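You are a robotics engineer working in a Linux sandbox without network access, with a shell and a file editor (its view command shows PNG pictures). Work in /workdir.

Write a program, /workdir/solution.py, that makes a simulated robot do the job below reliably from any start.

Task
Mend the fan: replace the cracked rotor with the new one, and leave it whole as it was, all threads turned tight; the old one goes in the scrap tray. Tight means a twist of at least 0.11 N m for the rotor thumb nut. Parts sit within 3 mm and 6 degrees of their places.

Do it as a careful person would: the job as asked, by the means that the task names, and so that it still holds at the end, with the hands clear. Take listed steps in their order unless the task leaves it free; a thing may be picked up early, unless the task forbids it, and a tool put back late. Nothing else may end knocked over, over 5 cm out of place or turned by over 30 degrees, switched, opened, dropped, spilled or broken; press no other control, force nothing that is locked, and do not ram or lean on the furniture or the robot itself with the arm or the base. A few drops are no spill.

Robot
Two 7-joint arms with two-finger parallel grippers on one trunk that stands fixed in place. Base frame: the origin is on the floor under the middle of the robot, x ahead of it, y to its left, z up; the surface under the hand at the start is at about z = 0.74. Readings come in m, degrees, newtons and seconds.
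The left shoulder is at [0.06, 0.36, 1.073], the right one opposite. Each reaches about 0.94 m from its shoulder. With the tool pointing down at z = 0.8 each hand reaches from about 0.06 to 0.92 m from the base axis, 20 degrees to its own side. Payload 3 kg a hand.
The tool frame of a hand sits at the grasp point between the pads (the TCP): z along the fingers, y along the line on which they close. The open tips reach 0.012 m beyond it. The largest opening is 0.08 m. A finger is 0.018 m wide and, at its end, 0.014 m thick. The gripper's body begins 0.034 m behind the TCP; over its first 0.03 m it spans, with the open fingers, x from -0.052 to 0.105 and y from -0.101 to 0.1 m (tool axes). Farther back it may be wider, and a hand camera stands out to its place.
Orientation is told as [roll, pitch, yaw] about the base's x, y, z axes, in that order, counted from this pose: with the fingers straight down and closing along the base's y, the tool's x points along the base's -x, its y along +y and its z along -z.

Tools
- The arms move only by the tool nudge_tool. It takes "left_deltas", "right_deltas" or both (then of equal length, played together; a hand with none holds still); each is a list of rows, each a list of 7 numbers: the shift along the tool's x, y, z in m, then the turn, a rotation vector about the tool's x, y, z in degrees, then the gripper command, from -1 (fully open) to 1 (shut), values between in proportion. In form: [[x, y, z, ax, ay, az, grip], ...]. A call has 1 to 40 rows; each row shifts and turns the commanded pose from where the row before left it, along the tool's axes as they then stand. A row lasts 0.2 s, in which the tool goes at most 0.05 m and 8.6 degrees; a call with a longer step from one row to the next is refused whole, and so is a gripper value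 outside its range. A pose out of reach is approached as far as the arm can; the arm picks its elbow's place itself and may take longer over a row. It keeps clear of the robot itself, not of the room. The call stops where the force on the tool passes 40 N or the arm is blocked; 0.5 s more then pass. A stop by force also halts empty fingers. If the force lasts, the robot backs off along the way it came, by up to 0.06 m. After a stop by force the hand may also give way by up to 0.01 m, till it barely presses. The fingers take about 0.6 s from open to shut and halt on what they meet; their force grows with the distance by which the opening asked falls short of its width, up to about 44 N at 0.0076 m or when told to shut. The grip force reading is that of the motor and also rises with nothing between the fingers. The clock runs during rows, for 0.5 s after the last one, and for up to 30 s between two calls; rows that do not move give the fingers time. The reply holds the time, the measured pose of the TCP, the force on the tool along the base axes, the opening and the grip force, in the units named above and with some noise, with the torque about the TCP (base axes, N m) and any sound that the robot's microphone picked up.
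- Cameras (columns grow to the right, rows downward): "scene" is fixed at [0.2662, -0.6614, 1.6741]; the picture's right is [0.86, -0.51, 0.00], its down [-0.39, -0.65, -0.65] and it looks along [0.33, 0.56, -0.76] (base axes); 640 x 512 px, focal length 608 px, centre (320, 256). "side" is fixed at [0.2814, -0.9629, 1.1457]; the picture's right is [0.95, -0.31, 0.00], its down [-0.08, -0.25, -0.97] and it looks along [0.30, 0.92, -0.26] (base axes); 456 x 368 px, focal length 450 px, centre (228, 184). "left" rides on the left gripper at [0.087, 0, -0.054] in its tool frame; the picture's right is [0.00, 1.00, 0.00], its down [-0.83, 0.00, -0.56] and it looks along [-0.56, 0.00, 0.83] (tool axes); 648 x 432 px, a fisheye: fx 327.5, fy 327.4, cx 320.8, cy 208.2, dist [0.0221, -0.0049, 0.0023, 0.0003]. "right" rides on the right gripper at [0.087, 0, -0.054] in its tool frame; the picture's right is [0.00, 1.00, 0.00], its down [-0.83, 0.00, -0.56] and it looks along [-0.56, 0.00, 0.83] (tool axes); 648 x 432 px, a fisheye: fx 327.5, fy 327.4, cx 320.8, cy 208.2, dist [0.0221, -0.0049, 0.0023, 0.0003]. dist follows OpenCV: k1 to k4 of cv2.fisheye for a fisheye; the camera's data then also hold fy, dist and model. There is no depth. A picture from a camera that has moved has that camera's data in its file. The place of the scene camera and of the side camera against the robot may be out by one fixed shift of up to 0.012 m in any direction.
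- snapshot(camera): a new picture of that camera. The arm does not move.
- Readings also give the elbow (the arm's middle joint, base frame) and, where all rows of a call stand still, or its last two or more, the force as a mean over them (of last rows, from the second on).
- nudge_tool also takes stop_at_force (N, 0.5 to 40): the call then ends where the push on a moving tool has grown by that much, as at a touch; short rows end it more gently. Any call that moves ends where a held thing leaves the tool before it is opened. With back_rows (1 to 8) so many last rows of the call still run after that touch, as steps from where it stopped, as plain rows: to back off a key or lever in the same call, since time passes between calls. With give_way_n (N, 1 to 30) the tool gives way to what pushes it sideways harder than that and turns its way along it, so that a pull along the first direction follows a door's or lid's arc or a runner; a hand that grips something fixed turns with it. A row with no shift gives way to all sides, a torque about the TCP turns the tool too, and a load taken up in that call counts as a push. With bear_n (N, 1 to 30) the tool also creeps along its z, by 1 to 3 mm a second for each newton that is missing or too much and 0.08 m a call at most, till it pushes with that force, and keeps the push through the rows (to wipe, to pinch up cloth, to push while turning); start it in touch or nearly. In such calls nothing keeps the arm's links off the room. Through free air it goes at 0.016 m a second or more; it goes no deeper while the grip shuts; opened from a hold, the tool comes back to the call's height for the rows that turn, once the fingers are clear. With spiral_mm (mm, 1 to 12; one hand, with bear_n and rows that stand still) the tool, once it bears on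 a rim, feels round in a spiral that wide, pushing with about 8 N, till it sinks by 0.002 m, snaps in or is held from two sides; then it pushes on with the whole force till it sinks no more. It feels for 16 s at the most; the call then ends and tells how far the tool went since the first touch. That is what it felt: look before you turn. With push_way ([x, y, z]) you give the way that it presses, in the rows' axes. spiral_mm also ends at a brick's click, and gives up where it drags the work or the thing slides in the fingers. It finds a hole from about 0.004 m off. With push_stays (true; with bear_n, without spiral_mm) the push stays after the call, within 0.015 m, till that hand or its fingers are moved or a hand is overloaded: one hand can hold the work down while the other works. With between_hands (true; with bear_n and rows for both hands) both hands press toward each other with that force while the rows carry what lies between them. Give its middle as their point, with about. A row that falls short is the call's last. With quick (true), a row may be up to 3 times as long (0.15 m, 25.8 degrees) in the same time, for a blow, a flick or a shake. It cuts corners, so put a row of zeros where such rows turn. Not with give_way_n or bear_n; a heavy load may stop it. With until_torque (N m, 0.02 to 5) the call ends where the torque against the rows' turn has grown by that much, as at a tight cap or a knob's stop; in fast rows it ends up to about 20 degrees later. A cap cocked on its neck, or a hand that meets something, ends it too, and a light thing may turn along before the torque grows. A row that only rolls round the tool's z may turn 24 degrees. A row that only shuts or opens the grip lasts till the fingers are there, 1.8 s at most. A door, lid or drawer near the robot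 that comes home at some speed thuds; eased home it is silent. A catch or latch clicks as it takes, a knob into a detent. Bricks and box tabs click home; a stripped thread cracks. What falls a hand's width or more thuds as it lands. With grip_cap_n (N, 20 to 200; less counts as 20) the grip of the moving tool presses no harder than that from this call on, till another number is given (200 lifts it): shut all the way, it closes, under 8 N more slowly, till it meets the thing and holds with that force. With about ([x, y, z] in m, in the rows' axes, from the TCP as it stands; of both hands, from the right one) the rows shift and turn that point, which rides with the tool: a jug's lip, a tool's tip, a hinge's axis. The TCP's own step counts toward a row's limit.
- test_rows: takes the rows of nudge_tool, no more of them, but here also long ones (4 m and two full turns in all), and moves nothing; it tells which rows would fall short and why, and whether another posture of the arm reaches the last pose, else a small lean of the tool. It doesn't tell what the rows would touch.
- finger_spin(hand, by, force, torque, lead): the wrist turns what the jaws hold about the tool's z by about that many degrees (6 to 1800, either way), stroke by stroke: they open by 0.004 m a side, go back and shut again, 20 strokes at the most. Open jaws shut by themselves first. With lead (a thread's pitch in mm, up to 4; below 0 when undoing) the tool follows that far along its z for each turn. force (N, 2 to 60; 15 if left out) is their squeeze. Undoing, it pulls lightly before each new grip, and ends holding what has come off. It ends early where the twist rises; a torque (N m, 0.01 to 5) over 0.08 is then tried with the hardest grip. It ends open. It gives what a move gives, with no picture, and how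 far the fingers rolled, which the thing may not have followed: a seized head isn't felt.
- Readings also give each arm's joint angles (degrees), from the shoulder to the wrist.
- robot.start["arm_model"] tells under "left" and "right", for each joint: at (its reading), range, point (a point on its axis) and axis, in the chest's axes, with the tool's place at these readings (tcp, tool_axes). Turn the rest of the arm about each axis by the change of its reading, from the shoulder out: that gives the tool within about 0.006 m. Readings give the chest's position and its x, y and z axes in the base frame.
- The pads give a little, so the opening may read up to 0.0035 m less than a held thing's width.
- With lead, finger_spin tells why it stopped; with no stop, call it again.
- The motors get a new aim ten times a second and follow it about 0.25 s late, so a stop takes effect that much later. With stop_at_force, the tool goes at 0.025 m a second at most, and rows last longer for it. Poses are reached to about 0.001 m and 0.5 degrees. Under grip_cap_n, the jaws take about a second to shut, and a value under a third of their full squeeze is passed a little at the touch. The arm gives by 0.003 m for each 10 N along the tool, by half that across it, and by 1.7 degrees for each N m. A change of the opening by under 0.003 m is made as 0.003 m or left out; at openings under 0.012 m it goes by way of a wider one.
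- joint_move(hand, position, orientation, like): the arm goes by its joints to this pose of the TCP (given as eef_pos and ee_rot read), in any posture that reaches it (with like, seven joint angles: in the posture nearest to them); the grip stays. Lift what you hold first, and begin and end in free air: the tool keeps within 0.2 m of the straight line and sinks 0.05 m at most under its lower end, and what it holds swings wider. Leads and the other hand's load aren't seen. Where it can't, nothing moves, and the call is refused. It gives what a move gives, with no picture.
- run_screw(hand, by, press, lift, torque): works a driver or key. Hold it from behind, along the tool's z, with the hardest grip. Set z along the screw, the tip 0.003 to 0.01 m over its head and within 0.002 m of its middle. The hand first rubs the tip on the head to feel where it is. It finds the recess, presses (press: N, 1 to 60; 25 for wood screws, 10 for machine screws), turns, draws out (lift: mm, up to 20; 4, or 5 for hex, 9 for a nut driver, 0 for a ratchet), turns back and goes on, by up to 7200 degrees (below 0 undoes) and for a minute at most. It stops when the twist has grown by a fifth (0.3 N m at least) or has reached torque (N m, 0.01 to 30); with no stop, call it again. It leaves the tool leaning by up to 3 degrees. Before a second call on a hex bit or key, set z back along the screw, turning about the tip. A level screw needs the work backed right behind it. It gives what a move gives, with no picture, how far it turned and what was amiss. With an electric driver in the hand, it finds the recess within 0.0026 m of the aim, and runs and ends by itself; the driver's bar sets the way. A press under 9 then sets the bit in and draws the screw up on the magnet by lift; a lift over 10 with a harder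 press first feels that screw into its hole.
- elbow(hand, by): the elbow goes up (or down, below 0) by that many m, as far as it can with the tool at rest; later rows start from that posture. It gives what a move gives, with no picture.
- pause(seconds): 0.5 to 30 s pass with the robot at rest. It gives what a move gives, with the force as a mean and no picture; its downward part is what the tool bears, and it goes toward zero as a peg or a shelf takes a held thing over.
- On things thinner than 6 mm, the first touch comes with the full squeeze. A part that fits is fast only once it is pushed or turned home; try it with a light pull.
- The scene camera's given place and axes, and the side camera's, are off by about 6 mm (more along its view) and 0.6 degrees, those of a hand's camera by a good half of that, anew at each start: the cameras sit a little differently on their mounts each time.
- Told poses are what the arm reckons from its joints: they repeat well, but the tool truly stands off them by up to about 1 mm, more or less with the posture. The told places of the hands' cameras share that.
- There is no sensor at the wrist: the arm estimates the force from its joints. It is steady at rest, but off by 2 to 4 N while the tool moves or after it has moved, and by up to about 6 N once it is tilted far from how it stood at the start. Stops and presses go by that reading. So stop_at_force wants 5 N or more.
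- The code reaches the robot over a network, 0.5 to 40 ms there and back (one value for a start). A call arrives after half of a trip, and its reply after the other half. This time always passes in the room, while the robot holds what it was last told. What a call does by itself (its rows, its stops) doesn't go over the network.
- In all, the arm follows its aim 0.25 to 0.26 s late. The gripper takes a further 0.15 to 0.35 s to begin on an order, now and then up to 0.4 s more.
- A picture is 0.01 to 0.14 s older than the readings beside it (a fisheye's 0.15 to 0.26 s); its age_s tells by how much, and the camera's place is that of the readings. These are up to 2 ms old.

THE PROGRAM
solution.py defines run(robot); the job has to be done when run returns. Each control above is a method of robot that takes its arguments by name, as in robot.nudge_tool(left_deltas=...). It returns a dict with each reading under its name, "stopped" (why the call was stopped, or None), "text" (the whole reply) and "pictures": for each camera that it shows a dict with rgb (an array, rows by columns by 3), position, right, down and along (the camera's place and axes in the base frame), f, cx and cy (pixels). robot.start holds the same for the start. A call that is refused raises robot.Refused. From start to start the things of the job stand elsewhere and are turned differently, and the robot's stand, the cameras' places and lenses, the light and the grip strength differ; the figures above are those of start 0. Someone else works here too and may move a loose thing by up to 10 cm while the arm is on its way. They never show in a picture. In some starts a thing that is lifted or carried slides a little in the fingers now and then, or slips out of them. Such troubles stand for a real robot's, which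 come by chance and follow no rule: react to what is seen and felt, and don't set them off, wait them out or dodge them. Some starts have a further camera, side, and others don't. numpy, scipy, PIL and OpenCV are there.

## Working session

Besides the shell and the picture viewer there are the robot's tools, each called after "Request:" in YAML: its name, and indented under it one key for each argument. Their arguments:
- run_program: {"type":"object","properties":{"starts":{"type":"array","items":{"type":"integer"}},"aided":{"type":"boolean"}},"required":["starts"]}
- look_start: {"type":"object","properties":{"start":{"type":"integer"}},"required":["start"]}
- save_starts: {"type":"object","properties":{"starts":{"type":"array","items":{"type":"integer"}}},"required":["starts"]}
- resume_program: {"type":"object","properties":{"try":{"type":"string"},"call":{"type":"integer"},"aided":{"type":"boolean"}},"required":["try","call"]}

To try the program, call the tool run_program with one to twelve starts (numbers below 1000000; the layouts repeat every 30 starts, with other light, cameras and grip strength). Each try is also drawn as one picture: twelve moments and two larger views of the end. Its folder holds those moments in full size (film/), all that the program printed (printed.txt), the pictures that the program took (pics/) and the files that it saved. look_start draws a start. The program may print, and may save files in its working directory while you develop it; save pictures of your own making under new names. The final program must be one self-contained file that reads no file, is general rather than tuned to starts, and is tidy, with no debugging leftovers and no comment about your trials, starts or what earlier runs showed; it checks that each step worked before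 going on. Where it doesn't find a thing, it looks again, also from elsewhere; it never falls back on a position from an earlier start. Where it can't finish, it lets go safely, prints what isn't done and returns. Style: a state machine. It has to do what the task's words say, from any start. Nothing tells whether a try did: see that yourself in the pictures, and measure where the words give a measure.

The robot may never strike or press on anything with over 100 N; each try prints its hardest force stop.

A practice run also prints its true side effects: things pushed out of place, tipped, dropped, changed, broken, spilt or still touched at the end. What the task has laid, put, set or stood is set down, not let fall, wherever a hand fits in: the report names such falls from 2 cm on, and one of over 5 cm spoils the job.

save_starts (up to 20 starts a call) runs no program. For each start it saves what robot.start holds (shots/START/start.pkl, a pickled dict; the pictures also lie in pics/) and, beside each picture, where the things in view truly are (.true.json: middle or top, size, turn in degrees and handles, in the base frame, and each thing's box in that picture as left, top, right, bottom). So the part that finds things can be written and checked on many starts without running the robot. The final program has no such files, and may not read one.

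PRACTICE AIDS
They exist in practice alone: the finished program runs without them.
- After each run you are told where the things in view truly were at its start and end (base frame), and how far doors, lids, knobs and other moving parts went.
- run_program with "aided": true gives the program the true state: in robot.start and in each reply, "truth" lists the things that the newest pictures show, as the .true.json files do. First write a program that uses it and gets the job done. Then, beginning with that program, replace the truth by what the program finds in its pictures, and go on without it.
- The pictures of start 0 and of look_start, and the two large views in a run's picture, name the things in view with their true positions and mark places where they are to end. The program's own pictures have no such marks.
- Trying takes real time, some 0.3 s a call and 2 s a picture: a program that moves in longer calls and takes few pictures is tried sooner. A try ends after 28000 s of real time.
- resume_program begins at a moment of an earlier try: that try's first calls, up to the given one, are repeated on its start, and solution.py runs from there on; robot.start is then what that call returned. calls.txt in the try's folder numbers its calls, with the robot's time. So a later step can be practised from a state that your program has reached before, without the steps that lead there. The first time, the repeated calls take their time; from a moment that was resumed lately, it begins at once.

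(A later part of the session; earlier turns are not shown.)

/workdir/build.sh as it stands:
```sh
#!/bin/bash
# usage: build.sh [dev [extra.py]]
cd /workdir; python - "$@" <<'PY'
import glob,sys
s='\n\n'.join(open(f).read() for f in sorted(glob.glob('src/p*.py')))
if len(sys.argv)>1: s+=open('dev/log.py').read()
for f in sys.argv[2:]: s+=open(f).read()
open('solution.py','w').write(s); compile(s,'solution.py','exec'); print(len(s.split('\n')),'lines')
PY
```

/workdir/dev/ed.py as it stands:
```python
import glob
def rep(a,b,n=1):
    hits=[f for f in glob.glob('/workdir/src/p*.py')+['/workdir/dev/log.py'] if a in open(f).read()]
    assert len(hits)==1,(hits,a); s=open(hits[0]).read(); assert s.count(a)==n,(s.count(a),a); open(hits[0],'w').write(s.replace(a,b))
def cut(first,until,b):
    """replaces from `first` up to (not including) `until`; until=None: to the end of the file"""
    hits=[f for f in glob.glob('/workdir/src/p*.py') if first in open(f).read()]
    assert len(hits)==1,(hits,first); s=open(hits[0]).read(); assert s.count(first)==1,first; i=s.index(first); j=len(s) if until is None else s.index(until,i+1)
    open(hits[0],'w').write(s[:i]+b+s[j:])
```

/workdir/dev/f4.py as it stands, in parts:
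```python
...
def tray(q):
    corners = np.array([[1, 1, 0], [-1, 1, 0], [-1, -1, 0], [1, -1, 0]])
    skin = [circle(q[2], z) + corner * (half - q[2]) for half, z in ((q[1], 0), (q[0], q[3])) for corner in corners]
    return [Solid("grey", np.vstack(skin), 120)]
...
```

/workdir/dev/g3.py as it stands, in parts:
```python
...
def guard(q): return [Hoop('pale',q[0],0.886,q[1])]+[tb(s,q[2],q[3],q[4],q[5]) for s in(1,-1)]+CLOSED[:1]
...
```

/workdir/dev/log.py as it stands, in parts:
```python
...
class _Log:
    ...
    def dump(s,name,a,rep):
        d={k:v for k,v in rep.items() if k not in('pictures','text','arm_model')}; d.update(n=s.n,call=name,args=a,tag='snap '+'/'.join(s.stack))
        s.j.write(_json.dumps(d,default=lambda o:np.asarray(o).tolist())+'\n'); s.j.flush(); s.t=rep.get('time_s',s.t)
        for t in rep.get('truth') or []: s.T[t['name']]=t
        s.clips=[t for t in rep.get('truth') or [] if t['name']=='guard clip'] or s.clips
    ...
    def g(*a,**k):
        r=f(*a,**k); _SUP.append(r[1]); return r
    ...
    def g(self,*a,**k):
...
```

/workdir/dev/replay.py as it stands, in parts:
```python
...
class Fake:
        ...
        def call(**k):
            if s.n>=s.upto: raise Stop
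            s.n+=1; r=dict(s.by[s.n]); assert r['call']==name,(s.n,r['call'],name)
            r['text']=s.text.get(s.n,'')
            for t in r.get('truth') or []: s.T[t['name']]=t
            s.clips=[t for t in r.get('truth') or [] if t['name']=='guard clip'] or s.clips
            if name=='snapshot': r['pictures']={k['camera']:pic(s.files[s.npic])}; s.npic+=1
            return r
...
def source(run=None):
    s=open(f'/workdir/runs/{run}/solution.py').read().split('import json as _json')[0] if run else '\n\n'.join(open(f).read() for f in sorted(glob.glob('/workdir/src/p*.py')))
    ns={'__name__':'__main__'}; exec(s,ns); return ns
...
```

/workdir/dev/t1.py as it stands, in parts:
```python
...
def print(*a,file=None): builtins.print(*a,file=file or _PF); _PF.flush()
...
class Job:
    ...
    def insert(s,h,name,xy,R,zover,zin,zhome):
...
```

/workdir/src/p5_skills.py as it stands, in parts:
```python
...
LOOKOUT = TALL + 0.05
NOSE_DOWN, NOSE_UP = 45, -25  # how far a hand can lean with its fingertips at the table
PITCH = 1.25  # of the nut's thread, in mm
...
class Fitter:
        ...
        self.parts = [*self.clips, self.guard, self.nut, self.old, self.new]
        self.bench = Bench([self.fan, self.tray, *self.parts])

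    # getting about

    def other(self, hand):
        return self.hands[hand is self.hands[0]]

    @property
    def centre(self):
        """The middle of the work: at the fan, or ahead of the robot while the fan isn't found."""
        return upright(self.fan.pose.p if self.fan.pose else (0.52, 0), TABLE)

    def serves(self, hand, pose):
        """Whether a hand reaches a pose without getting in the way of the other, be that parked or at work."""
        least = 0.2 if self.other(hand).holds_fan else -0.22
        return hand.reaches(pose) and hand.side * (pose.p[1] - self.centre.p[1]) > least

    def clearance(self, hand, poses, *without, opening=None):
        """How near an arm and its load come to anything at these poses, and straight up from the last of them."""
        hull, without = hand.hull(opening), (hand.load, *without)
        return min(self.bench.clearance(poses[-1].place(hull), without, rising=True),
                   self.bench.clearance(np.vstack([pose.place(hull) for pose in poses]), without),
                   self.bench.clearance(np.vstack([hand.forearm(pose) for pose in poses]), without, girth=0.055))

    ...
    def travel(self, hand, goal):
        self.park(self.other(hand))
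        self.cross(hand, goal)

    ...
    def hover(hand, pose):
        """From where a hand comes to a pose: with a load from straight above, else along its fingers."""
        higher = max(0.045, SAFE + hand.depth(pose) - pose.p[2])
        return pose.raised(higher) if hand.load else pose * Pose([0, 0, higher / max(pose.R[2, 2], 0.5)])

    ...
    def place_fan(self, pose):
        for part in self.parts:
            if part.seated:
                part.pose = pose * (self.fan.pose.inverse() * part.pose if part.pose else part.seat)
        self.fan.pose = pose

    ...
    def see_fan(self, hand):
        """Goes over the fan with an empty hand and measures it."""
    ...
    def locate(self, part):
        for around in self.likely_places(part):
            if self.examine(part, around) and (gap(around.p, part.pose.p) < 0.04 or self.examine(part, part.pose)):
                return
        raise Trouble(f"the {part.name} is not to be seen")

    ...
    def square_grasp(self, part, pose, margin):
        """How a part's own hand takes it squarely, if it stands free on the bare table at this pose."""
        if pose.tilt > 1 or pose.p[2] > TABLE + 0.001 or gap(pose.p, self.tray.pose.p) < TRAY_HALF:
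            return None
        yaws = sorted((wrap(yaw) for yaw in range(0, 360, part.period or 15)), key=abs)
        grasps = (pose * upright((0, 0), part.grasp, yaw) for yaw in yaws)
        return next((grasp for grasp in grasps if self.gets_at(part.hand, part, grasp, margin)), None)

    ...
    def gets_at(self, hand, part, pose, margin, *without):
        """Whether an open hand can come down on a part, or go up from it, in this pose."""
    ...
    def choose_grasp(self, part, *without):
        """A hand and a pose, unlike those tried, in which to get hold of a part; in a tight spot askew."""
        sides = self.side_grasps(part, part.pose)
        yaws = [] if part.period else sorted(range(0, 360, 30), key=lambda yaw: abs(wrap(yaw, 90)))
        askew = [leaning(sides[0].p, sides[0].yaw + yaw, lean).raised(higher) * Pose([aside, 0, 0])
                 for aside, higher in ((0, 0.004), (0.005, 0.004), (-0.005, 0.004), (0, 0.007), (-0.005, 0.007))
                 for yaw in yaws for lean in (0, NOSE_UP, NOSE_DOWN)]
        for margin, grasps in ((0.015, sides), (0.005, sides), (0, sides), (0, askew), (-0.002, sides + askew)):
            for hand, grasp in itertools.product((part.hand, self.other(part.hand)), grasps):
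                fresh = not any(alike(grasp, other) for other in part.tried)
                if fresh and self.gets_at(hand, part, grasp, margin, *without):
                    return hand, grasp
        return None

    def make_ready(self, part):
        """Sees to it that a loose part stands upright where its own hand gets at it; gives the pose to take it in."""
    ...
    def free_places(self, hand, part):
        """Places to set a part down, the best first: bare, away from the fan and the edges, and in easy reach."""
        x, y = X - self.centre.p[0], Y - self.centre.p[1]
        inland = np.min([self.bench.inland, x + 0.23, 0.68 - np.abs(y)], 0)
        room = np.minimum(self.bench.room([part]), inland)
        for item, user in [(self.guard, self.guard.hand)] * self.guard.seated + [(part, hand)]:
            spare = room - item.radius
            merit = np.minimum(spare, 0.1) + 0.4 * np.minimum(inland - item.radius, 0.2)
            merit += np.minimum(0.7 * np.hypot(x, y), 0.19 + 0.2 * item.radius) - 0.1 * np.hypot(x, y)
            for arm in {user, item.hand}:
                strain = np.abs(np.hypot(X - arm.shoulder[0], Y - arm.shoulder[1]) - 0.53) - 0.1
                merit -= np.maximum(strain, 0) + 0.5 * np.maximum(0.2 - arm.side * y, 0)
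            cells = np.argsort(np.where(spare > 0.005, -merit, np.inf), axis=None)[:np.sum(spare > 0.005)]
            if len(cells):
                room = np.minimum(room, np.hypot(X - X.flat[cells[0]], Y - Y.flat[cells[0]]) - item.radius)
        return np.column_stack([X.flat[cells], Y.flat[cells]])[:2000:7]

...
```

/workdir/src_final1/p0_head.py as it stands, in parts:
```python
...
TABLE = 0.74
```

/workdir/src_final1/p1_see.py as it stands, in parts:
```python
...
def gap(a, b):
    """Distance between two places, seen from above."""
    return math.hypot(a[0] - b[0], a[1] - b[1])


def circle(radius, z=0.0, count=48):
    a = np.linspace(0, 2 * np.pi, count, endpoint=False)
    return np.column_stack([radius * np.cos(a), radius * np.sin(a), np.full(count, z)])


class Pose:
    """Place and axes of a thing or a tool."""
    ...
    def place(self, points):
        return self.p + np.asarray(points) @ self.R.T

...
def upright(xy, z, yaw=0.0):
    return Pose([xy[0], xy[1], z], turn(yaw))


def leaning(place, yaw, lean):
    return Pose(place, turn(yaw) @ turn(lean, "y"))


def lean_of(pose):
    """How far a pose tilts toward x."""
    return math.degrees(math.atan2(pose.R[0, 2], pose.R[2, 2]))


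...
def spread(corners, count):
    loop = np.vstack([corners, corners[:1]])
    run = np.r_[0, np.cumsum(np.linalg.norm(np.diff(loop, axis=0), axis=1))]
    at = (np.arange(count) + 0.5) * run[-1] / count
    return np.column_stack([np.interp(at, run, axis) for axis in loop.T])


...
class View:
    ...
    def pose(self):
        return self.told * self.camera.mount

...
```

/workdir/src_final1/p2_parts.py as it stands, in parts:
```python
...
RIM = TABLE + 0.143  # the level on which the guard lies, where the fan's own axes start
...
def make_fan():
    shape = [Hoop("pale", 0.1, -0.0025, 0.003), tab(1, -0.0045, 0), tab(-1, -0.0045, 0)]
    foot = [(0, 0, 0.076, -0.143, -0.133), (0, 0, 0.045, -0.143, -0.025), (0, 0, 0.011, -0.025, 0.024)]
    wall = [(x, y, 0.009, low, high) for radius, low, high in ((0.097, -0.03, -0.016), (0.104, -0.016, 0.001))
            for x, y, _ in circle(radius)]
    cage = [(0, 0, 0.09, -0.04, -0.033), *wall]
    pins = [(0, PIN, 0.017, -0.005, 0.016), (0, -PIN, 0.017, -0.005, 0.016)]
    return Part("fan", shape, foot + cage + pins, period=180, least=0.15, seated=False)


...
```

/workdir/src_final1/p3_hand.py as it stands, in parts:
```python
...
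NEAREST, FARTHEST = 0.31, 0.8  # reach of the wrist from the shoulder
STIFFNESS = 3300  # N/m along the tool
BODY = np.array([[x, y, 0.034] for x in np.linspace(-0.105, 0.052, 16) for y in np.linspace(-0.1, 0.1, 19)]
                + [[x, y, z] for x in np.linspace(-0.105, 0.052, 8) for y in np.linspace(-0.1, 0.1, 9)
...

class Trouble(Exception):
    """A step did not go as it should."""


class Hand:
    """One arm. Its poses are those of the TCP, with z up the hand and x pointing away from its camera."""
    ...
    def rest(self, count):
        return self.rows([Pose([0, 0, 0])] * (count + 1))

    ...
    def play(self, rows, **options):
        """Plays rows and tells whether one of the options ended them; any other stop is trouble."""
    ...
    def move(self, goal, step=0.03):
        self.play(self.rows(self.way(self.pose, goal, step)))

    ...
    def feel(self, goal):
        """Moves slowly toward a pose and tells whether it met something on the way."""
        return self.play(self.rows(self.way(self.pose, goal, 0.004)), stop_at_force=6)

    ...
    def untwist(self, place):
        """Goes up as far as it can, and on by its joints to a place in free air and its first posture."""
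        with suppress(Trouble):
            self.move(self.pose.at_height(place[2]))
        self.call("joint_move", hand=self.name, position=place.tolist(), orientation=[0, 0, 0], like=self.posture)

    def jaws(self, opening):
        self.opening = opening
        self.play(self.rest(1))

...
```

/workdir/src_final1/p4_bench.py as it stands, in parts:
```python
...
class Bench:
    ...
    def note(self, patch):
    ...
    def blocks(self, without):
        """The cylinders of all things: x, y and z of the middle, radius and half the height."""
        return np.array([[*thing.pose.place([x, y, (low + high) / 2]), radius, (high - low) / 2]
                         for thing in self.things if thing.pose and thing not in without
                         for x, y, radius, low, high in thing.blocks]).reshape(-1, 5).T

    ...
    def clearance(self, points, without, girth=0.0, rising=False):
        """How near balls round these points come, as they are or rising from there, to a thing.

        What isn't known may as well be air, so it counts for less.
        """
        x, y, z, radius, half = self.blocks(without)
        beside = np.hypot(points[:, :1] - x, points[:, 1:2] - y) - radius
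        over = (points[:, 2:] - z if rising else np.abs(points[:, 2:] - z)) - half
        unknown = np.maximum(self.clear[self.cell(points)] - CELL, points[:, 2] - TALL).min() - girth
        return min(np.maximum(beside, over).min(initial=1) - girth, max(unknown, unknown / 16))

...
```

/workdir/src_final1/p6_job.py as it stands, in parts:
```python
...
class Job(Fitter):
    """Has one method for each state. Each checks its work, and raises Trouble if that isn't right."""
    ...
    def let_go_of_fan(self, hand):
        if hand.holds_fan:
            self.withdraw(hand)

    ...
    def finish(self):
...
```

View /tmp/hand.png

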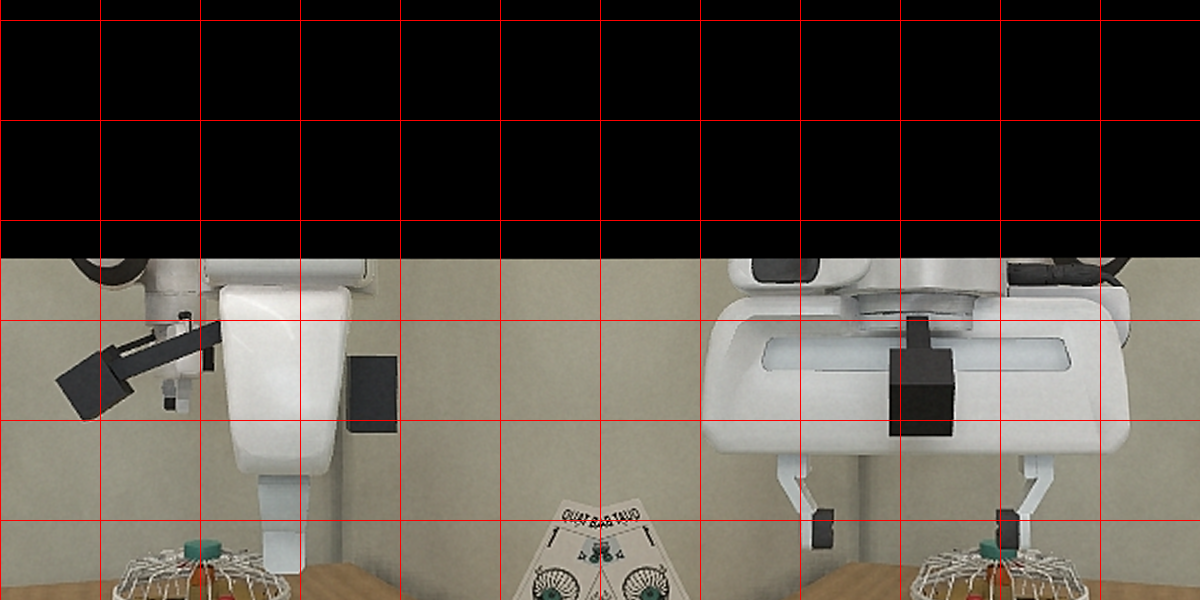

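```bash
cd /workdir/dev && python - <<'E'
import sys; sys.path.insert(0,'/workdir/dev')
from ed import *
cut('BODY = np.array([[x, y, 0.034]','class Trouble','''

def prism(profile, half):
    """Points on a piece of the hand, from its outline in x and z and half its width along y."""
    outline = np.vstack([profile, spread(np.array(profile), 20)])
    return [[x, y, z] for x, z in outline for y in np.linspace(-half, half, round(half / 0.007) + 1)]


BODY = np.vstack([prism([(-0.022, 0.034), (0.022, 0.034), (0.032, 0.1), (-0.032, 0.1)], 0.101),  # the gripper
                  prism([(0.03, 0.042), (0.054, 0.042), (0.054, 0.084), (0.03, 0.084)], 0.022),  # the box on it
                  prism([(-0.099, 0.049), (-0.03, 0.08), (-0.03, 0.1), (-0.114, 0.07)], 0.018),  # the camera
                  prism([(-0.08, 0.108), (0.05, 0.108), (0.05, 0.16), (-0.08, 0.16)], 0.09)])  # the last link


''')
rep('max(unknown, unknown / 16))','unknown / 8 if -0.035 < unknown < 0 else unknown)')
rep('''        What isn't known may as well be air, so it counts for less.''','''        The fringe of what isn't known may as well be air, so it counts for less.''')
rep('NOSE_DOWN, NOSE_UP = 45, -25','NOSE_DOWN, NOSE_UP = 45, -32')
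rep('''    wall = [(x, y, 0.009, low, high) for radius, low, high in ((0.097, -0.03, -0.016), (0.104, -0.016, 0.001))
            for x, y, _ in circle(radius)]''','''    wall = [(x, y, 0.006, low, high) for radius, low, high in ((0.094, -0.03, -0.016), (0.101, -0.016, 0.001))
            for x, y, _ in circle(radius, count=64)]''')
rep('''        for margin, grasps in ((0.015, sides), (0.005, sides), (0, sides), (0, askew), (-0.002, sides + askew)):''',
'''        for margin, grasps in ((0.015, sides), (0.005, sides), (0, sides), (0, askew), (-0.002, sides + askew),
                               (-0.006, askew), (-0.012, askew)):''')
rep('''        self.call("joint_move", hand=self.name, position=place.tolist(), orientation=[0, 0, 0], like=self.posture)
''','''        self.call("joint_move", hand=self.name, position=place.tolist(), orientation=[0, 0, 0], like=self.posture)
        self.play(self.rest(1))
''')
rep('''            for arm in {user, item.hand}:
                strain = np.abs(np.hypot(X - arm.shoulder[0], Y - arm.shoulder[1]) - 0.53) - 0.1
                merit -= np.maximum(strain, 0) + 0.5 * np.maximum(0.2 - arm.side * y, 0)
            cells = np.argsort(np.where(spare > 0.005, -merit, np.inf), axis=None)[:np.sum(spare > 0.005)]
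''','''            fit_for_it = room > item.core + 0.005
            for arm in {user, item.hand}:
                reach = np.hypot(X - arm.shoulder[0], Y - arm.shoulder[1])
                merit -= np.maximum(np.abs(reach - 0.53) - 0.1, 0) + 0.5 * np.maximum(0.2 - arm.side * y, 0)
                fit_for_it &= reach < FARTHEST - 0.015
            cells = np.argsort(np.where(fit_for_it, -merit, np.inf), axis=None)[:fit_for_it.sum()]
''')
rep('''    @property
    def middle(self):''','''    @property
    def core(self):
        """Its radius without what sticks out."""
        return self.blocks[0][2]

    @property
    def middle(self):''')
E
cat > tgrasp.py <<'E'
import sys; sys.path.insert(0,'/workdir/dev')
from replay import *; import time
ns=source(); globals().update({k:v for k,v in ns.items() if not k.startswith('__')})
Hand.can_go=lambda *a:True
def mk(fx,name,stage,ty=-0.3):
    job=Job(Fake('034_start12',0)); fan=upright((fx,0),RIM); job.place_fan(fan)
    job.tray.pose=upright((fx,ty),TABLE,15); job.new.pose=upright((fx,0.33),TABLE)
    job.bench.note(((X>fx-0.25)&(X<fx+0.48)&(abs(Y)<0.7)&~((X>fx+0.2)&(Y<-0.1)&(Y>-0.52))).astype(np.uint8))
    job.old.hand=job.tray.hand=job.hands[0]; job.new.hand=job.guard.hand=job.nut.hand=job.hands[1]
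    part=next(p for p in job.parts if p.name==name)
    for p in job.parts[:stage]: p.seated=False; p.pose=upright((fx+0.4,0.6),TABLE)
    part.seated=False
    return job,part
def show(job,part,pose,label):
    part.pose=pose; t=time.time(); sq=job.square_grasp(part,pose,0.006); h,g=(None,None) if sq else job.choose_grasp(part) or (None,None)
    c=g and job.clearance(h,[g,job.hover(h,g)],part,opening=part.opening)
    return label+':'+('sq' if sq else f"{h.name[0]}{lean_of(upright((0,0),0,-g.yaw)*g):.0f}/{c*1000:.0f}" if h else 'NO')+(f'({time.time()-t:.0f}s)' if time.time()-t>12 else '')
if __name__=='__main__':
  for fx in (0.51,):
    for name,stage,rs in (('left clip',2,(0.086,0.1,0.12)),('thumb nut',4,(0.092,))):
        job,part=mk(fx,name,stage)
        for r in rs: print(fx,name,r,*[show(job,part,leaning([fx+r*math.cos(a),r*math.sin(a),TABLE+part.width/2],math.degrees(a)+90,90)*Pose(-part.middle),str(round(math.degrees(a)))) for a in np.radians(range(0,360,30))],flush=True)
E
time python tgrasp.py
```

```text
0.51 left clip 0.086 0:NO(17s) 30:l-32/-5 60:l-32/-5 90:l-32/-12(13s) 120:l-32/-5 150:l-32/-4 180:l-32/-6 210:l-32/-5 240:l-32/-5 270:r-32/-12(16s) 300:r-32/-5 330:NO(17s)
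0.51 left clip 0.1 0:l45/-6(13s) 30:l-32/1 60:l-32/2 90:l-32/-10(14s) 120:l-32/1 150:l-32/2 180:l-32/2 210:l-32/1 240:r-32/2 270:l45/-10(15s) 300:r-32/-5(13s) 330:NO(18s)
0.51 left clip 0.12 0:l-32/-5 30:l-32/10 60:l-32/10 90:l-32/3 120:l-32/10 150:l-32/10 180:l-32/10 210:l-32/10 240:l-32/5 270:r-32/4 300:r-32/-5 330:NO(17s)
0.51 thumb nut 0.092 0:l-32/-5 30:l-32/-5 60:l-32/-5 90:l-32/-6 120:l-32/-5 150:l-32/-4 180:l-32/-5 210:l-32/-5 240:l-32/-5 270:r-32/-6(13s) 300:r-32/-4(12s) 330:l-32/-6
real	6m51.767s
user	5m25.709s
sys	1m25.181s
```

```bash
cd /workdir && cat > dev/under.py <<'E'

# ---- dev only: leaves a small part under the cage, then ends once it has been stood up
import random as _random
_U=dict(done=False)
_put=Job.put_aside
class _End(Exception): pass
def _under(self,hand):
    rng=_random.Random(repr(hand.posture)+'u1'); part=hand.load
    if self.fan.pose.p[0]>0.7 or _U['done']: return _put(self,hand)
    r0=_random.Random(repr(self.hands[0].posture)); want=r0.choice([self.clips[0],self.clips[1],self.clips[1],self.nut])
    if part is not want: return _put(self,hand)
    _U['done']=True; self.let_go_of_fan(self.other(hand))
    for _ in range(200):
        a=rng.uniform(0,360); d=np.array([math.cos(math.radians(a)),math.sin(math.radians(a)),0]); c=self.centre.p
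        at=lambda r,z: leaning(c+r*d+[0,0,z],a+180,-32)
        if self.gets_at(hand,part,at(0.125,0.022),0.003) and self.gets_at(hand,part,at(0.15,0.022),0.0): break
    load=hand.load; hand.load=None; hv=self.hover(hand,at(0.125,0.024)); hand.load=load
    self.travel(hand,hv); hand.move(at(0.125,0.024),0.01); hand.load=None; hand.jaws(hand.width+0.012); hand.move(hv,0.01); hand.jaws(0.0)
    hand.move(at(0.15,0.05),0.01); hand.move(at(0.15,0.019),0.01); hand.feel(at(rng.choice([0.103,0.108]),0.019)); hand.move(hv,0.01); hand.jaws(0.05)
    part.pose=upright(c+0.1*d,TABLE)
    rep=_LOG.r.pause(seconds=1.5); _LOG.n+=1; _LOG.dump('pause',{},rep)
    try:
        self.locate(part); _bi.print(f'UNDER {part.name} a {a:.0f} r {gap(part.pose.place(part.middle),c):.3f} tilt {part.pose.tilt:.0f}')
        before=self.fan.pose; self.make_ready(part); self.see_fan(self.guard.hand)
        _bi.print(f'READY fan moved {gap(before.p,self.fan.pose.p):.4f} turned {self.fan.pose.yaw-before.yaw:.1f}')
    except Trouble as t: _bi.print('FAILED',t)
    raise _End
Job.put_aside=_under
_jrun=Job.run
def _jrun2(self):
    try: _jrun(self)
    except _End: self.todo=self.todo[-1:]; self.finish()
Job.run=_jrun2
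E
./build.sh dev dev/under.py
```

```text
1831 lines
```

Request:
run_program:
  starts: [58,148,0,1,2,3,5,7,11,13]
  aided: true

```text
start 58: the program ran to its end; ended at 1108 s after 582 calls; force stops 0; side effects: none; picture: runs/038_start58/film.png
truly, at the start (base frame, m): new rotor middle [0.733, 0.352, 0.757], turned 145.0 degrees; fan guard middle [0.76, 0.0, 0.912], turned -90.0 degrees; rotor thumb nut middle [0.76, 0.0, 0.904], turned -90.0 degrees; guard clip middle [0.76, 0.118, 0.897], turned -90.0 degrees; guard clip middle [0.76, -0.118, 0.897], turned -90.0 degrees; cracked rotor middle [0.76, -0.007, 0.877], turned -90.0 degrees; tfan scrap top [0.734, -0.315, 0.744], turned -92.0 degrees; scrap tray middle [0.734, -0.315, 0.751], turned -92.0 degrees; table fan middle [0.76, 0.0, 0.823], turned -90.0 degrees
truly, at the end (base frame, m): new rotor middle [0.756, 0.004, 0.877], turned 143.0 degrees; fan guard middle [0.761, 0.0, 0.912], turned -97.0 degrees; rotor thumb nut middle [0.761, -0.001, 0.904], turned -106.0 degrees; guard clip middle [0.776, 0.116, 0.897], turned -98.0 degrees; guard clip middle [0.746, -0.118, 0.897], turned -97.0 degrees; cracked rotor middle [0.734, -0.322, 0.761], turned -90.0 degrees; tfan scrap top [0.734, -0.315, 0.744], turned -92.0 degrees; scrap tray middle [0.734, -0.315, 0.751], turned -92.0 degrees
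Trouble trying to lift the guard off: the left hand fell short.
Trouble trying to put things in order: the left hand fell short.
Trouble trying to put things in order: the left hand fell short.
Trouble trying to put things in order: the left hand fell short.
The fan is mended.
calls 582 pics 126 t 1107.8 cpu 73

start 148: the program ran to its end; ended at 1382 s after 702 calls; force stops 0; side effects: tfan body was pushed out of place; picture: runs/038_start148/film.png
truly, at the start (base frame, m): new rotor middle [0.733, 0.352, 0.757], turned 145.0 degrees; fan guard middle [0.76, 0.0, 0.912], turned -90.0 degrees; rotor thumb nut middle [0.76, 0.0, 0.904], turned -90.0 degrees; guard clip middle [0.76, 0.118, 0.897], turned -90.0 degrees; guard clip middle [0.76, -0.118, 0.897], turned -90.0 degrees; cracked rotor middle [0.76, -0.006, 0.877], turned -90.0 degrees; tfan scrap top [0.734, -0.315, 0.744], turned -92.0 degrees; scrap tray middle [0.734, -0.315, 0.751], turned -92.0 degrees
truly, at the end (base frame, m): new rotor middle [0.734, -0.053, 0.877], turned -47.0 degrees; fan guard middle [0.729, -0.048, 0.912], turned -47.0 degrees; rotor thumb nut middle [0.729, -0.048, 0.904], turned -47.0 degrees; guard clip middle [0.62, 0.228, 0.75], turned -89.0 degrees; guard clip middle [0.669, -0.529, 0.75], turned -47.0 degrees; cracked rotor middle [0.733, -0.323, 0.761], turned -90.0 degrees; tfan scrap top [0.734, -0.315, 0.744], turned -92.0 degrees; scrap tray middle [0.734, -0.315, 0.751], turned -92.0 degrees
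Trouble trying to put the guard on: the left hand fell short.
Trouble trying to push the clips on: the right hand fell short.
Trouble trying to push the clips on: the right hand fell short.
Trouble trying to push the clips on: the right hand fell short.
Trouble trying to push the clips on: the right hand fell short.
Trouble trying to push the clips on: the right hand fell short.
Not done: push the clips on; check the work.
calls 702 pics 160 t 1382.5 cpu 107

start 0: the program ran to its end; ended at 1076 s after 595 calls; force stops 0; side effects: none; picture: runs/038_start0/film.png
truly, at the start (base frame, m): new rotor middle [0.675, 0.338, 0.757], turned -151.0 degrees; fan guard middle [0.51, 0.05, 0.912], turned -90.0 degrees; rotor thumb nut middle [0.51, 0.05, 0.904], turned -90.0 degrees; guard clip middle [0.51, 0.168, 0.897], turned -90.0 degrees; guard clip middle [0.51, -0.068, 0.897], turned -90.0 degrees; cracked rotor middle [0.51, 0.043, 0.877], turned -90.0 degrees; tfan scrap top [0.465, -0.232, 0.744], turned -119.0 degrees; table fan middle [0.51, 0.05, 0.823], turned -90.0 degrees
truly, at the end (base frame, m): new rotor middle [0.511, 0.043, 0.877], turned -93.0 degrees; fan guard middle [0.512, 0.05, 0.912], turned -93.0 degrees; rotor thumb nut middle [0.511, 0.05, 0.904], turned -153.0 degrees; guard clip middle [0.517, 0.168, 0.897], turned -93.0 degrees; guard clip middle [0.506, -0.067, 0.897], turned -92.0 degrees; cracked rotor middle [0.465, -0.238, 0.761], turned -90.0 degrees; tfan scrap top [0.465, -0.232, 0.744], turned -119.0 degrees; scrap tray middle [0.465, -0.232, 0.751], turned -119.0 degrees; leaflet middle [0.798, -0.358, 0.873], turned -93.0 degrees
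Trouble trying to pull the clips off: the left hand fell short.
The fan is mended.
calls 595 pics 132 t 1075.8 cpu 67

start 1: the program ran to its end; ended at 632 s after 291 calls; force stops 0; side effects: none; picture: runs/038_start1/film.png
truly, at the start (base frame, m): new rotor middle [0.69, 0.392, 0.757], turned -14.0 degrees; fan guard middle [0.56, 0.05, 0.912], turned -90.0 degrees; rotor thumb nut middle [0.56, 0.05, 0.904], turned -90.0 degrees; guard clip middle [0.56, 0.168, 0.897], turned -90.0 degrees; guard clip middle [0.56, -0.068, 0.897], turned -90.0 degrees; cracked rotor middle [0.56, 0.043, 0.877], turned -90.0 degrees; tfan scrap top [0.578, -0.269, 0.744], turned -88.0 degrees; table fan middle [0.56, 0.05, 0.823], turned -90.0 degrees; scrap tray middle [0.578, -0.269, 0.751], turned -88.0 degrees
truly, at the end (base frame, m): new rotor middle [0.69, 0.392, 0.757], turned -14.0 degrees; fan guard middle [0.5, 0.56, 0.769], turned -87.0 degrees; rotor thumb nut middle [0.698, 0.548, 0.75], turned -119.0 degrees; guard clip middle [0.51, 0.31, 0.75], turned -90.0 degrees; guard clip middle [0.641, -0.478, 0.75], turned -135.0 degrees; cracked rotor middle [0.561, 0.043, 0.877], turned -90.0 degrees; tfan scrap top [0.578, -0.269, 0.744], turned -88.0 degrees; scrap tray middle [0.578, -0.269, 0.751], turned -88.0 degrees
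Trouble trying to undo the thumb nut: the left hand has lost its hold.
Trouble trying to put things in order: joint_move was refused: it found no way there; nothing moved.
Trouble trying to put things in order: joint_move was refused: it found no way there; nothing moved.
Trouble trying to put things in order: joint_move was refused: it found no way there; nothing moved.
Trouble trying to put things in order: joint_move was refused: it found no way there; nothing moved.
Not done: undo the thumb nut; lay the cracked rotor in the scrap tray; put the new rotor on; screw the thumb nut on; tighten the thumb nut; put the guard on; push the clips on; check the work.
calls 291 pics 52 t 632.2 cpu 109

start 2: the program ran to its end; ended at 360 s after 203 calls; force stops 0; side effects: none; picture: runs/038_start2/film.png
truly, at the start (base frame, m): new rotor middle [0.69, 0.205, 0.757], turned -117.0 degrees; fan guard middle [0.51, -0.05, 0.912], turned -90.0 degrees; rotor thumb nut middle [0.51, -0.05, 0.904], turned -90.0 degrees; guard clip middle [0.51, 0.068, 0.897], turned -90.0 degrees; guard clip middle [0.51, -0.168, 0.897], turned -90.0 degrees; cracked rotor middle [0.51, -0.057, 0.877], turned -90.0 degrees; tfan scrap top [0.451, -0.356, 0.744], turned -109.0 degrees; table fan middle [0.51, -0.05, 0.823], turned -90.0 degrees; scrap tray middle [0.451, -0.356, 0.751], turned -109.0 degrees
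truly, at the end (base frame, m): new rotor middle [0.69, 0.205, 0.757], turned -117.0 degrees; fan guard middle [0.51, -0.051, 0.912], turned -90.0 degrees; rotor thumb nut middle [0.51, -0.05, 0.904], turned -90.0 degrees; guard clip middle [0.473, 0.027, 0.75], turned -69.0 degrees; guard clip middle [0.62, -0.509, 0.75], turned -166.0 degrees; cracked rotor middle [0.511, -0.057, 0.877], turned -90.0 degrees; tfan scrap top [0.451, -0.356, 0.744], turned -109.0 degrees; scrap tray middle [0.451, -0.356, 0.751], turned -109.0 degrees; leaflet middle [0.818, -0.452, 0.873], turned -88.0 degrees
UNDER left clip a 116 r 0.086 tilt 0
FAILED there is no way to get at the left clip
Not done: check the work.
calls 203 pics 44 t 360.2 cpu 113

start 3: the program ran to its end; ended at 1224 s after 727 calls; force stops 1, the hardest at 48 N; side effects: none; picture: runs/038_start3/film.png
truly, at the start (base frame, m): new rotor middle [0.532, 0.313, 0.757], turned 136.0 degrees; fan guard middle [0.51, 0.05, 0.912], turned -90.0 degrees; rotor thumb nut middle [0.51, 0.05, 0.904], turned -90.0 degrees; guard clip middle [0.51, 0.168, 0.897], turned -90.0 degrees; guard clip middle [0.51, -0.068, 0.897], turned -90.0 degrees; cracked rotor middle [0.51, 0.043, 0.877], turned -90.0 degrees; tfan scrap top [0.414, -0.215, 0.744], turned -98.0 degrees; table fan middle [0.51, 0.05, 0.823], turned -90.0 degrees; scrap tray middle [0.414, -0.215, 0.751], turned -98.0 degrees
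truly, at the end (base frame, m): new rotor middle [0.501, 0.012, 0.877], turned 138.0 degrees; fan guard middle [0.507, 0.009, 0.912], turned -102.0 degrees; rotor thumb nut middle [0.506, 0.008, 0.904], turned -148.0 degrees; guard clip middle [0.531, 0.123, 0.897], turned -104.0 degrees; guard clip middle [0.481, -0.107, 0.897], turned -87.0 degrees; cracked rotor middle [0.413, -0.222, 0.761], turned -90.0 degrees; tfan scrap top [0.414, -0.215, 0.744], turned -98.0 degrees; scrap tray middle [0.414, -0.215, 0.751], turned -98.0 degrees
Trouble trying to pull the clips off: the left hand was stopped: stopped in row 13 (left hand): the force on the tool passed its limit at 48 N (the readings are from after the stop); the commanded pose is now the measured one.
The fan is mended.
calls 727 pics 175 t 1224.1 cpu 81

start 5: the program ran to its end; ended at 172 s after 107 calls; force stops 0; side effects: none; picture: runs/038_start5/film.png
truly, at the start (base frame, m): new rotor middle [0.562, 0.337, 0.757], turned -80.0 degrees; fan guard middle [0.56, 0.1, 0.912], turned -90.0 degrees; rotor thumb nut middle [0.56, 0.1, 0.904], turned -90.0 degrees; guard clip middle [0.56, 0.218, 0.897], turned -90.0 degrees; guard clip middle [0.56, -0.018, 0.897], turned -90.0 degrees; cracked rotor middle [0.56, 0.094, 0.877], turned -90.0 degrees; tfan scrap top [0.571, -0.228, 0.744], turned -127.0 degrees; table fan middle [0.56, 0.1, 0.823], turned -90.0 degrees; scrap tray middle [0.571, -0.228, 0.751], turned -127.0 degrees
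truly, at the end (base frame, m): new rotor middle [0.562, 0.337, 0.757], turned -80.0 degrees; fan guard middle [0.56, 0.1, 0.912], turned -90.0 degrees; rotor thumb nut middle [0.56, 0.1, 0.904], turned -90.0 degrees; guard clip middle [0.561, 0.218, 0.897], turned -90.0 degrees; guard clip middle [0.67, 0.043, 0.75], turned -23.0 degrees; cracked rotor middle [0.56, 0.093, 0.877], turned -90.0 degrees; tfan scrap top [0.571, -0.228, 0.744], turned -127.0 degrees; scrap tray middle [0.571, -0.228, 0.751], turned -127.0 degrees; leaflet middle [0.852, -0.294, 0.873], turned -84.0 degrees
Trouble trying to pull the clips off: the right hand fell short.
Trouble trying to put things in order: the right hand fell short.
Trouble trying to put things in order: the right hand fell short.
Trouble trying to put things in order: the right hand fell short.
Trouble trying to put things in order: the right hand fell short.
Trouble trying to take the hands away: the right hand fell short.
Not done: pull the clips off; lift the guard off; undo the thumb nut; lay the cracked rotor in the scrap tray; put the new rotor on; screw the thumb nut on; tighten the thumb nut; put the guard on; push the clips on; check the work.
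calls 107 pics 22 t 171.8 cpu 24

start 7: the program ran to its end; ended at 289 s after 177 calls; force stops 0; side effects: none; picture: runs/038_start7/film.png
truly, at the start (base frame, m): new rotor middle [0.506, 0.23, 0.757], turned 102.0 degrees; fan guard middle [0.46, -0.05, 0.912], turned -90.0 degrees; rotor thumb nut middle [0.46, -0.05, 0.904], turned -90.0 degrees; guard clip middle [0.46, 0.068, 0.897], turned -90.0 degrees; guard clip middle [0.46, -0.168, 0.897], turned -90.0 degrees; cracked rotor middle [0.46, -0.056, 0.877], turned -90.0 degrees; tfan scrap top [0.457, -0.361, 0.744], turned -125.0 degrees; leaflet middle [0.746, -0.357, 0.873], turned -93.0 degrees; table fan middle [0.46, -0.05, 0.823], turned -90.0 degrees; scrap tray middle [0.457, -0.361, 0.751], turned -125.0 degrees
truly, at the end (base frame, m): new rotor middle [0.506, 0.23, 0.757], turned 102.0 degrees; fan guard middle [0.46, -0.05, 0.912], turned -90.0 degrees; rotor thumb nut middle [0.46, -0.05, 0.904], turned -90.0 degrees; guard clip middle [0.46, 0.068, 0.897], turned -90.0 degrees; guard clip middle [0.541, -0.591, 0.75], turned 137.0 degrees; cracked rotor middle [0.461, -0.057, 0.877], turned -90.0 degrees; tfan scrap top [0.458, -0.359, 0.744], turned -126.0 degrees; scrap tray middle [0.458, -0.359, 0.751], turned -126.0 degrees; leaflet middle [0.746, -0.357, 0.873], turned -93.0 degrees
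UNDER right clip a 289 r 0.111 tilt 0
READY fan moved 0.0004 turned 0.2
Not done: check the work.
calls 177 pics 39 t 288.6 cpu 56

start 11: the program ran to its end; ended at 1092 s after 577 calls; force stops 1, the hardest at 46 N; side effects: tfan body was pushed out of place; picture: runs/038_start11/film.png
truly, at the start (base frame, m): new rotor middle [0.653, 0.33, 0.757], turned -73.0 degrees; fan guard middle [0.56, 0.0, 0.912], turned -90.0 degrees; rotor thumb nut middle [0.56, 0.0, 0.904], turned -90.0 degrees; guard clip middle [0.56, 0.118, 0.897], turned -90.0 degrees; guard clip middle [0.56, -0.118, 0.897], turned -90.0 degrees; cracked rotor middle [0.56, -0.006, 0.877], turned -90.0 degrees; tfan scrap top [0.57, -0.32, 0.744], turned -111.0 degrees; scrap tray middle [0.57, -0.32, 0.751], turned -111.0 degrees; table fan middle [0.56, 0.0, 0.823], turned -90.0 degrees; leaflet middle [0.84, -0.272, 0.873], turned -93.0 degrees
truly, at the end (base frame, m): new rotor middle [0.555, 0.046, 0.877], turned -83.0 degrees; fan guard middle [0.555, 0.054, 0.912], turned -83.0 degrees; rotor thumb nut middle [0.554, 0.053, 0.904], turned -86.0 degrees; guard clip middle [0.54, 0.17, 0.897], turned -83.0 degrees; guard clip middle [0.568, -0.064, 0.897], turned -83.0 degrees; cracked rotor middle [0.57, -0.329, 0.761], turned -90.0 degrees; tfan scrap top [0.57, -0.32, 0.744], turned -111.0 degrees; scrap tray middle [0.57, -0.32, 0.751], turned -111.0 degrees; leaflet middle [0.84, -0.272, 0.873], turned -93.0 degrees
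Trouble trying to pull the clips off: the right hand was stopped: stopped in row 13 (right hand): the force on the tool passed its limit at 46 N (the readings are from after the stop); the commanded pose is now the measured one.
The fan is mended.
calls 577 pics 132 t 1092.2 cpu 68

start 13: the program ran to its end; ended at 1268 s after 677 calls; force stops 0; side effects: none; picture: runs/038_start13/film.png
truly, at the start (base frame, m): new rotor middle [0.521, 0.344, 0.757], turned -177.0 degrees; fan guard middle [0.56, 0.0, 0.912], turned -90.0 degrees; rotor thumb nut middle [0.56, 0.0, 0.904], turned -90.0 degrees; guard clip middle [0.56, 0.118, 0.897], turned -90.0 degrees; guard clip middle [0.56, -0.118, 0.897], turned -90.0 degrees; cracked rotor middle [0.56, -0.006, 0.877], turned -90.0 degrees; tfan scrap top [0.525, -0.294, 0.744], turned -60.0 degrees; scrap tray middle [0.525, -0.294, 0.751], turned -60.0 degrees; table fan middle [0.56, 0.0, 0.823], turned -90.0 degrees
truly, at the end (base frame, m): new rotor middle [0.556, 0.004, 0.877], turned 148.0 degrees; fan guard middle [0.562, 0.0, 0.912], turned -91.0 degrees; rotor thumb nut middle [0.561, 0.0, 0.904], turned -113.0 degrees; guard clip middle [0.564, 0.118, 0.897], turned 160.0 degrees; guard clip middle [0.559, -0.118, 0.897], turned -75.0 degrees; cracked rotor middle [0.524, -0.3, 0.761], turned -90.0 degrees; tfan scrap top [0.525, -0.294, 0.744], turned -60.0 degrees; scrap tray middle [0.525, -0.294, 0.751], turned -60.0 degrees; leaflet middle [0.877, -0.398, 0.873], turned -93.0 degrees
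Trouble trying to pull the clips off: the left hand fell short.
Trouble trying to put things in order: the left hand has lost its hold.
The fan is mended.
calls 677 pics 156 t 1268.5 cpu 85
```

```bash
cd /workdir/runs && ctx(){ n=$(grep -n -E "$2" $1/log.txt | sed -n "${5:-1}p" | cut -d: -f1); echo "== $1"; sed -n "$((n-$3)),$((n+$4))p" $1/log.txt | cut -c1-210; }; ctx 038_start58 "fell short" 9 0; grep -E "choose_place" 038_start58/log.txt | cut -c1-100; ctx 038_start148 "fell short" 14 0; grep -E "choose_place" 038_start148/log.txt | cut -c1-100;  grep -E "nearby fan|see_fan" 038_start148/log.txt | awk '{print $5,$6,$8,$NF}' | uniq -w 6 | tail -22 | tr '\n' ';'
```

```text
== 038_start58
#    confirm guard -> True (0.7608 -0.0011 0.8830 y-1.1 t0.0) err -0.2 -0.1 0.0 y-1.1 sup 0.49 pic35
#   grasp -> True  sup 0.86 pic35
> 157 nudge left_=(8, [0.0001, -0.0001, -0.031, 0.0, 0.0, 0.0], 1.0) 
>   t 220.6 l [0.7617, -0.0013, 0.9732] [-0.2, 0.2, -0.6] F [-1.6, -1.7, -1.4] Mz -0.07 w 0.0423 j7 30.7
#  put_aside left [call 157 t 220.6]
#   choose_place -> (0.6600 0.5500 0.7993 y-0.6 t0.0)   pic35
> 158 nudge left_=(4, [0.0003, -0.0003, -0.0961, 0.0, 0.0, 0.0], 1.0) 
>   t 223.4 l [0.7595, -0.0005, 1.0324] [-0.1, 0.3, -0.6] F [-2.2, -1.2, -0.1] Mz -0.11 w 0.0423 j7 28.8
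! 158 left hand out of reach, approached as far as the arm can: row 3 (row 3: the arm is stretched; short by 0.013 m and 0.0 degrees)
#  put_aside TROUBLE the left hand fell short 
#   choose_place -> (0.6700 -0.5300 0.7557 y89.9 t0.0)   pic22
#   choose_place -> (0.6300 0.2000 0.7560 y-29.6 t0.0)   pic30
#   choose_place -> (0.6600 0.5500 0.7993 y-0.6 t0.0)   pic35
#  choose_place -> (0.6600 0.5500 0.7993 y-0.6 t0.0)   pic35
#  choose_place -> (0.6600 0.5500 0.7993 y-0.6 t0.0)   pic35
#  choose_place -> (0.6600 0.5500 0.7993 y-0.6 t0.0)   pic35
#  choose_place -> (0.6600 0.5500 0.7993 y-0.6 t0.0)   pic35
#   choose_place -> (0.6000 0.2800 0.7560 y79.4 t0.0)   pic45
== 038_start148
>   t 941.2 l [0.7347, -0.0471, 0.9915] [2.1, 0.2, 94.6] F [-2.5, -0.1, -0.8] Mz -0.04 w 0.0421 j7 118.1
> 446 nudge left_=(7, [-0.0001, -0.001, 0.027, 0.0, 0.0, 0.0], 1.0) stop_=6 
>   t 943.9 l [0.7348, -0.0459, 0.9635] [2.1, 0.2, 94.6] F [-0.8, 0.5, -0.2] Mz 0.01 w 0.0421 j7 114.7
#  lower -> -0.0060   pic99
> 447 nudge left_=(2, [0.0, 0.0, 0.0, 0.0, 0.0, 0.0], 1.0) 
>   t 944.8 l [0.735, -0.0459, 0.964] [2.1, 0.2, 94.6] F [-1.6, 0.6, 0.1] Mz 0.01 w 0.0421 j7 114.7
> 448 snaps camer=left pic100
#  regard ->  held [ -0.1   1.1 -88.1] y-51.7 t2.0 (0.7307 -0.0467 0.8760 y43.0 t0.9) err -3.2 8.8 -7.0 y-42.0 truetilt 12 sup 0.24 pic100
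#  sits guard -> False (0.0001 -0.0003 -0.0070 y-0.2 t0.9)  pic100
> 449 nudge left_=(10, [0.0001, 0.0014, -0.038, 0.0, 0.0, 0.0], 1.0) 
>   t 948.0 l [0.7342, -0.0461, 1.0008] [2.1, 0.2, 94.6] F [-0.7, -0.8, -2.1] Mz 0.02 w 0.0421 j7 117.1
> 450 nudge left_=(1, [0.0011, 0.0001, -0.0112, 0.1857, -0.8963, -0.2102], 1.0) 
>   t 948.7 l [0.7342, -0.0459, 1.003] [2.1, 0.2, 94.6] F [-2.4, 0.3, -2.3] Mz 0.06 w 0.0421 j7 117.6
! 450 left hand out of reach, approached as far as the arm can: row 1 (row 1: joint 7 at its end (1 is at the shoulder); short by 0.01 m and 1.0 degrees)
# offer TROUBLE the left hand fell short 
#   choose_place -> (0.6700 -0.5300 0.7558 y89.9 t0.0)   pic22
#   choose_place -> (0.6200 0.2300 0.7556 y-89.4 t0.0)   pic30
#   choose_place -> (0.6600 0.5400 0.8004 y19.9 t0.0)   pic36
#   choose_place -> (0.6800 0.2400 0.7560 y-129.0 t0.0)   pic43
#    choose_place -> (0.6300 0.3400 0.7777 y-162.1 t0.0)   pic59
#  choose_place -> (0.7000 0.4300 0.8305 y94.6 t0.7)   pic100
#  choose_place -> (0.6700 -0.5300 0.7565 y126.8 t0.0)   pic119
#  choose_place -> (0.6700 -0.5300 0.7567 y132.5 t0.0)   pic129
#  choose_place -> (0.6700 -0.5300 0.7568 y133.3 t0.0)   pic139
#  choose_place -> (0.6700 -0.5300 0.7559 y133.3 t0.0)   pic149
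#  choose_place -> (0.6700 -0.5300 0.7557 y133.3 t0.0)   pic159
51 t  72.9];(0.7608 0.0015 y0.1 pic16;sup 0.49  pic16;98 t  139.1];(0.7625 -0.0006 y0.4 pic24;sup 0.44  pic24;144 t  204.4];(0.7539 -0.0174 y19.8 pic32;sup 0.46  pic33;173 t  246.5];(0.7538 -0.0178 y20.0 pic38;sup 0.60  pic38;(0.7538 -0.0175 y20.0 pic41;216 t  492.5];(0.7533 -0.0193 y19.6 pic46;sup 0.53  pic46;(0.7538 -0.0177 y20.5 pic67;(0.7540 -0.0180 y19.7 pic77;(0.7539 -0.0180 y19.6 pic79;(0.7540 -0.0184 y19.3 pic80;None sup pic92 pic92;(0.7300 -0.0468 y43.1 pic93;
```

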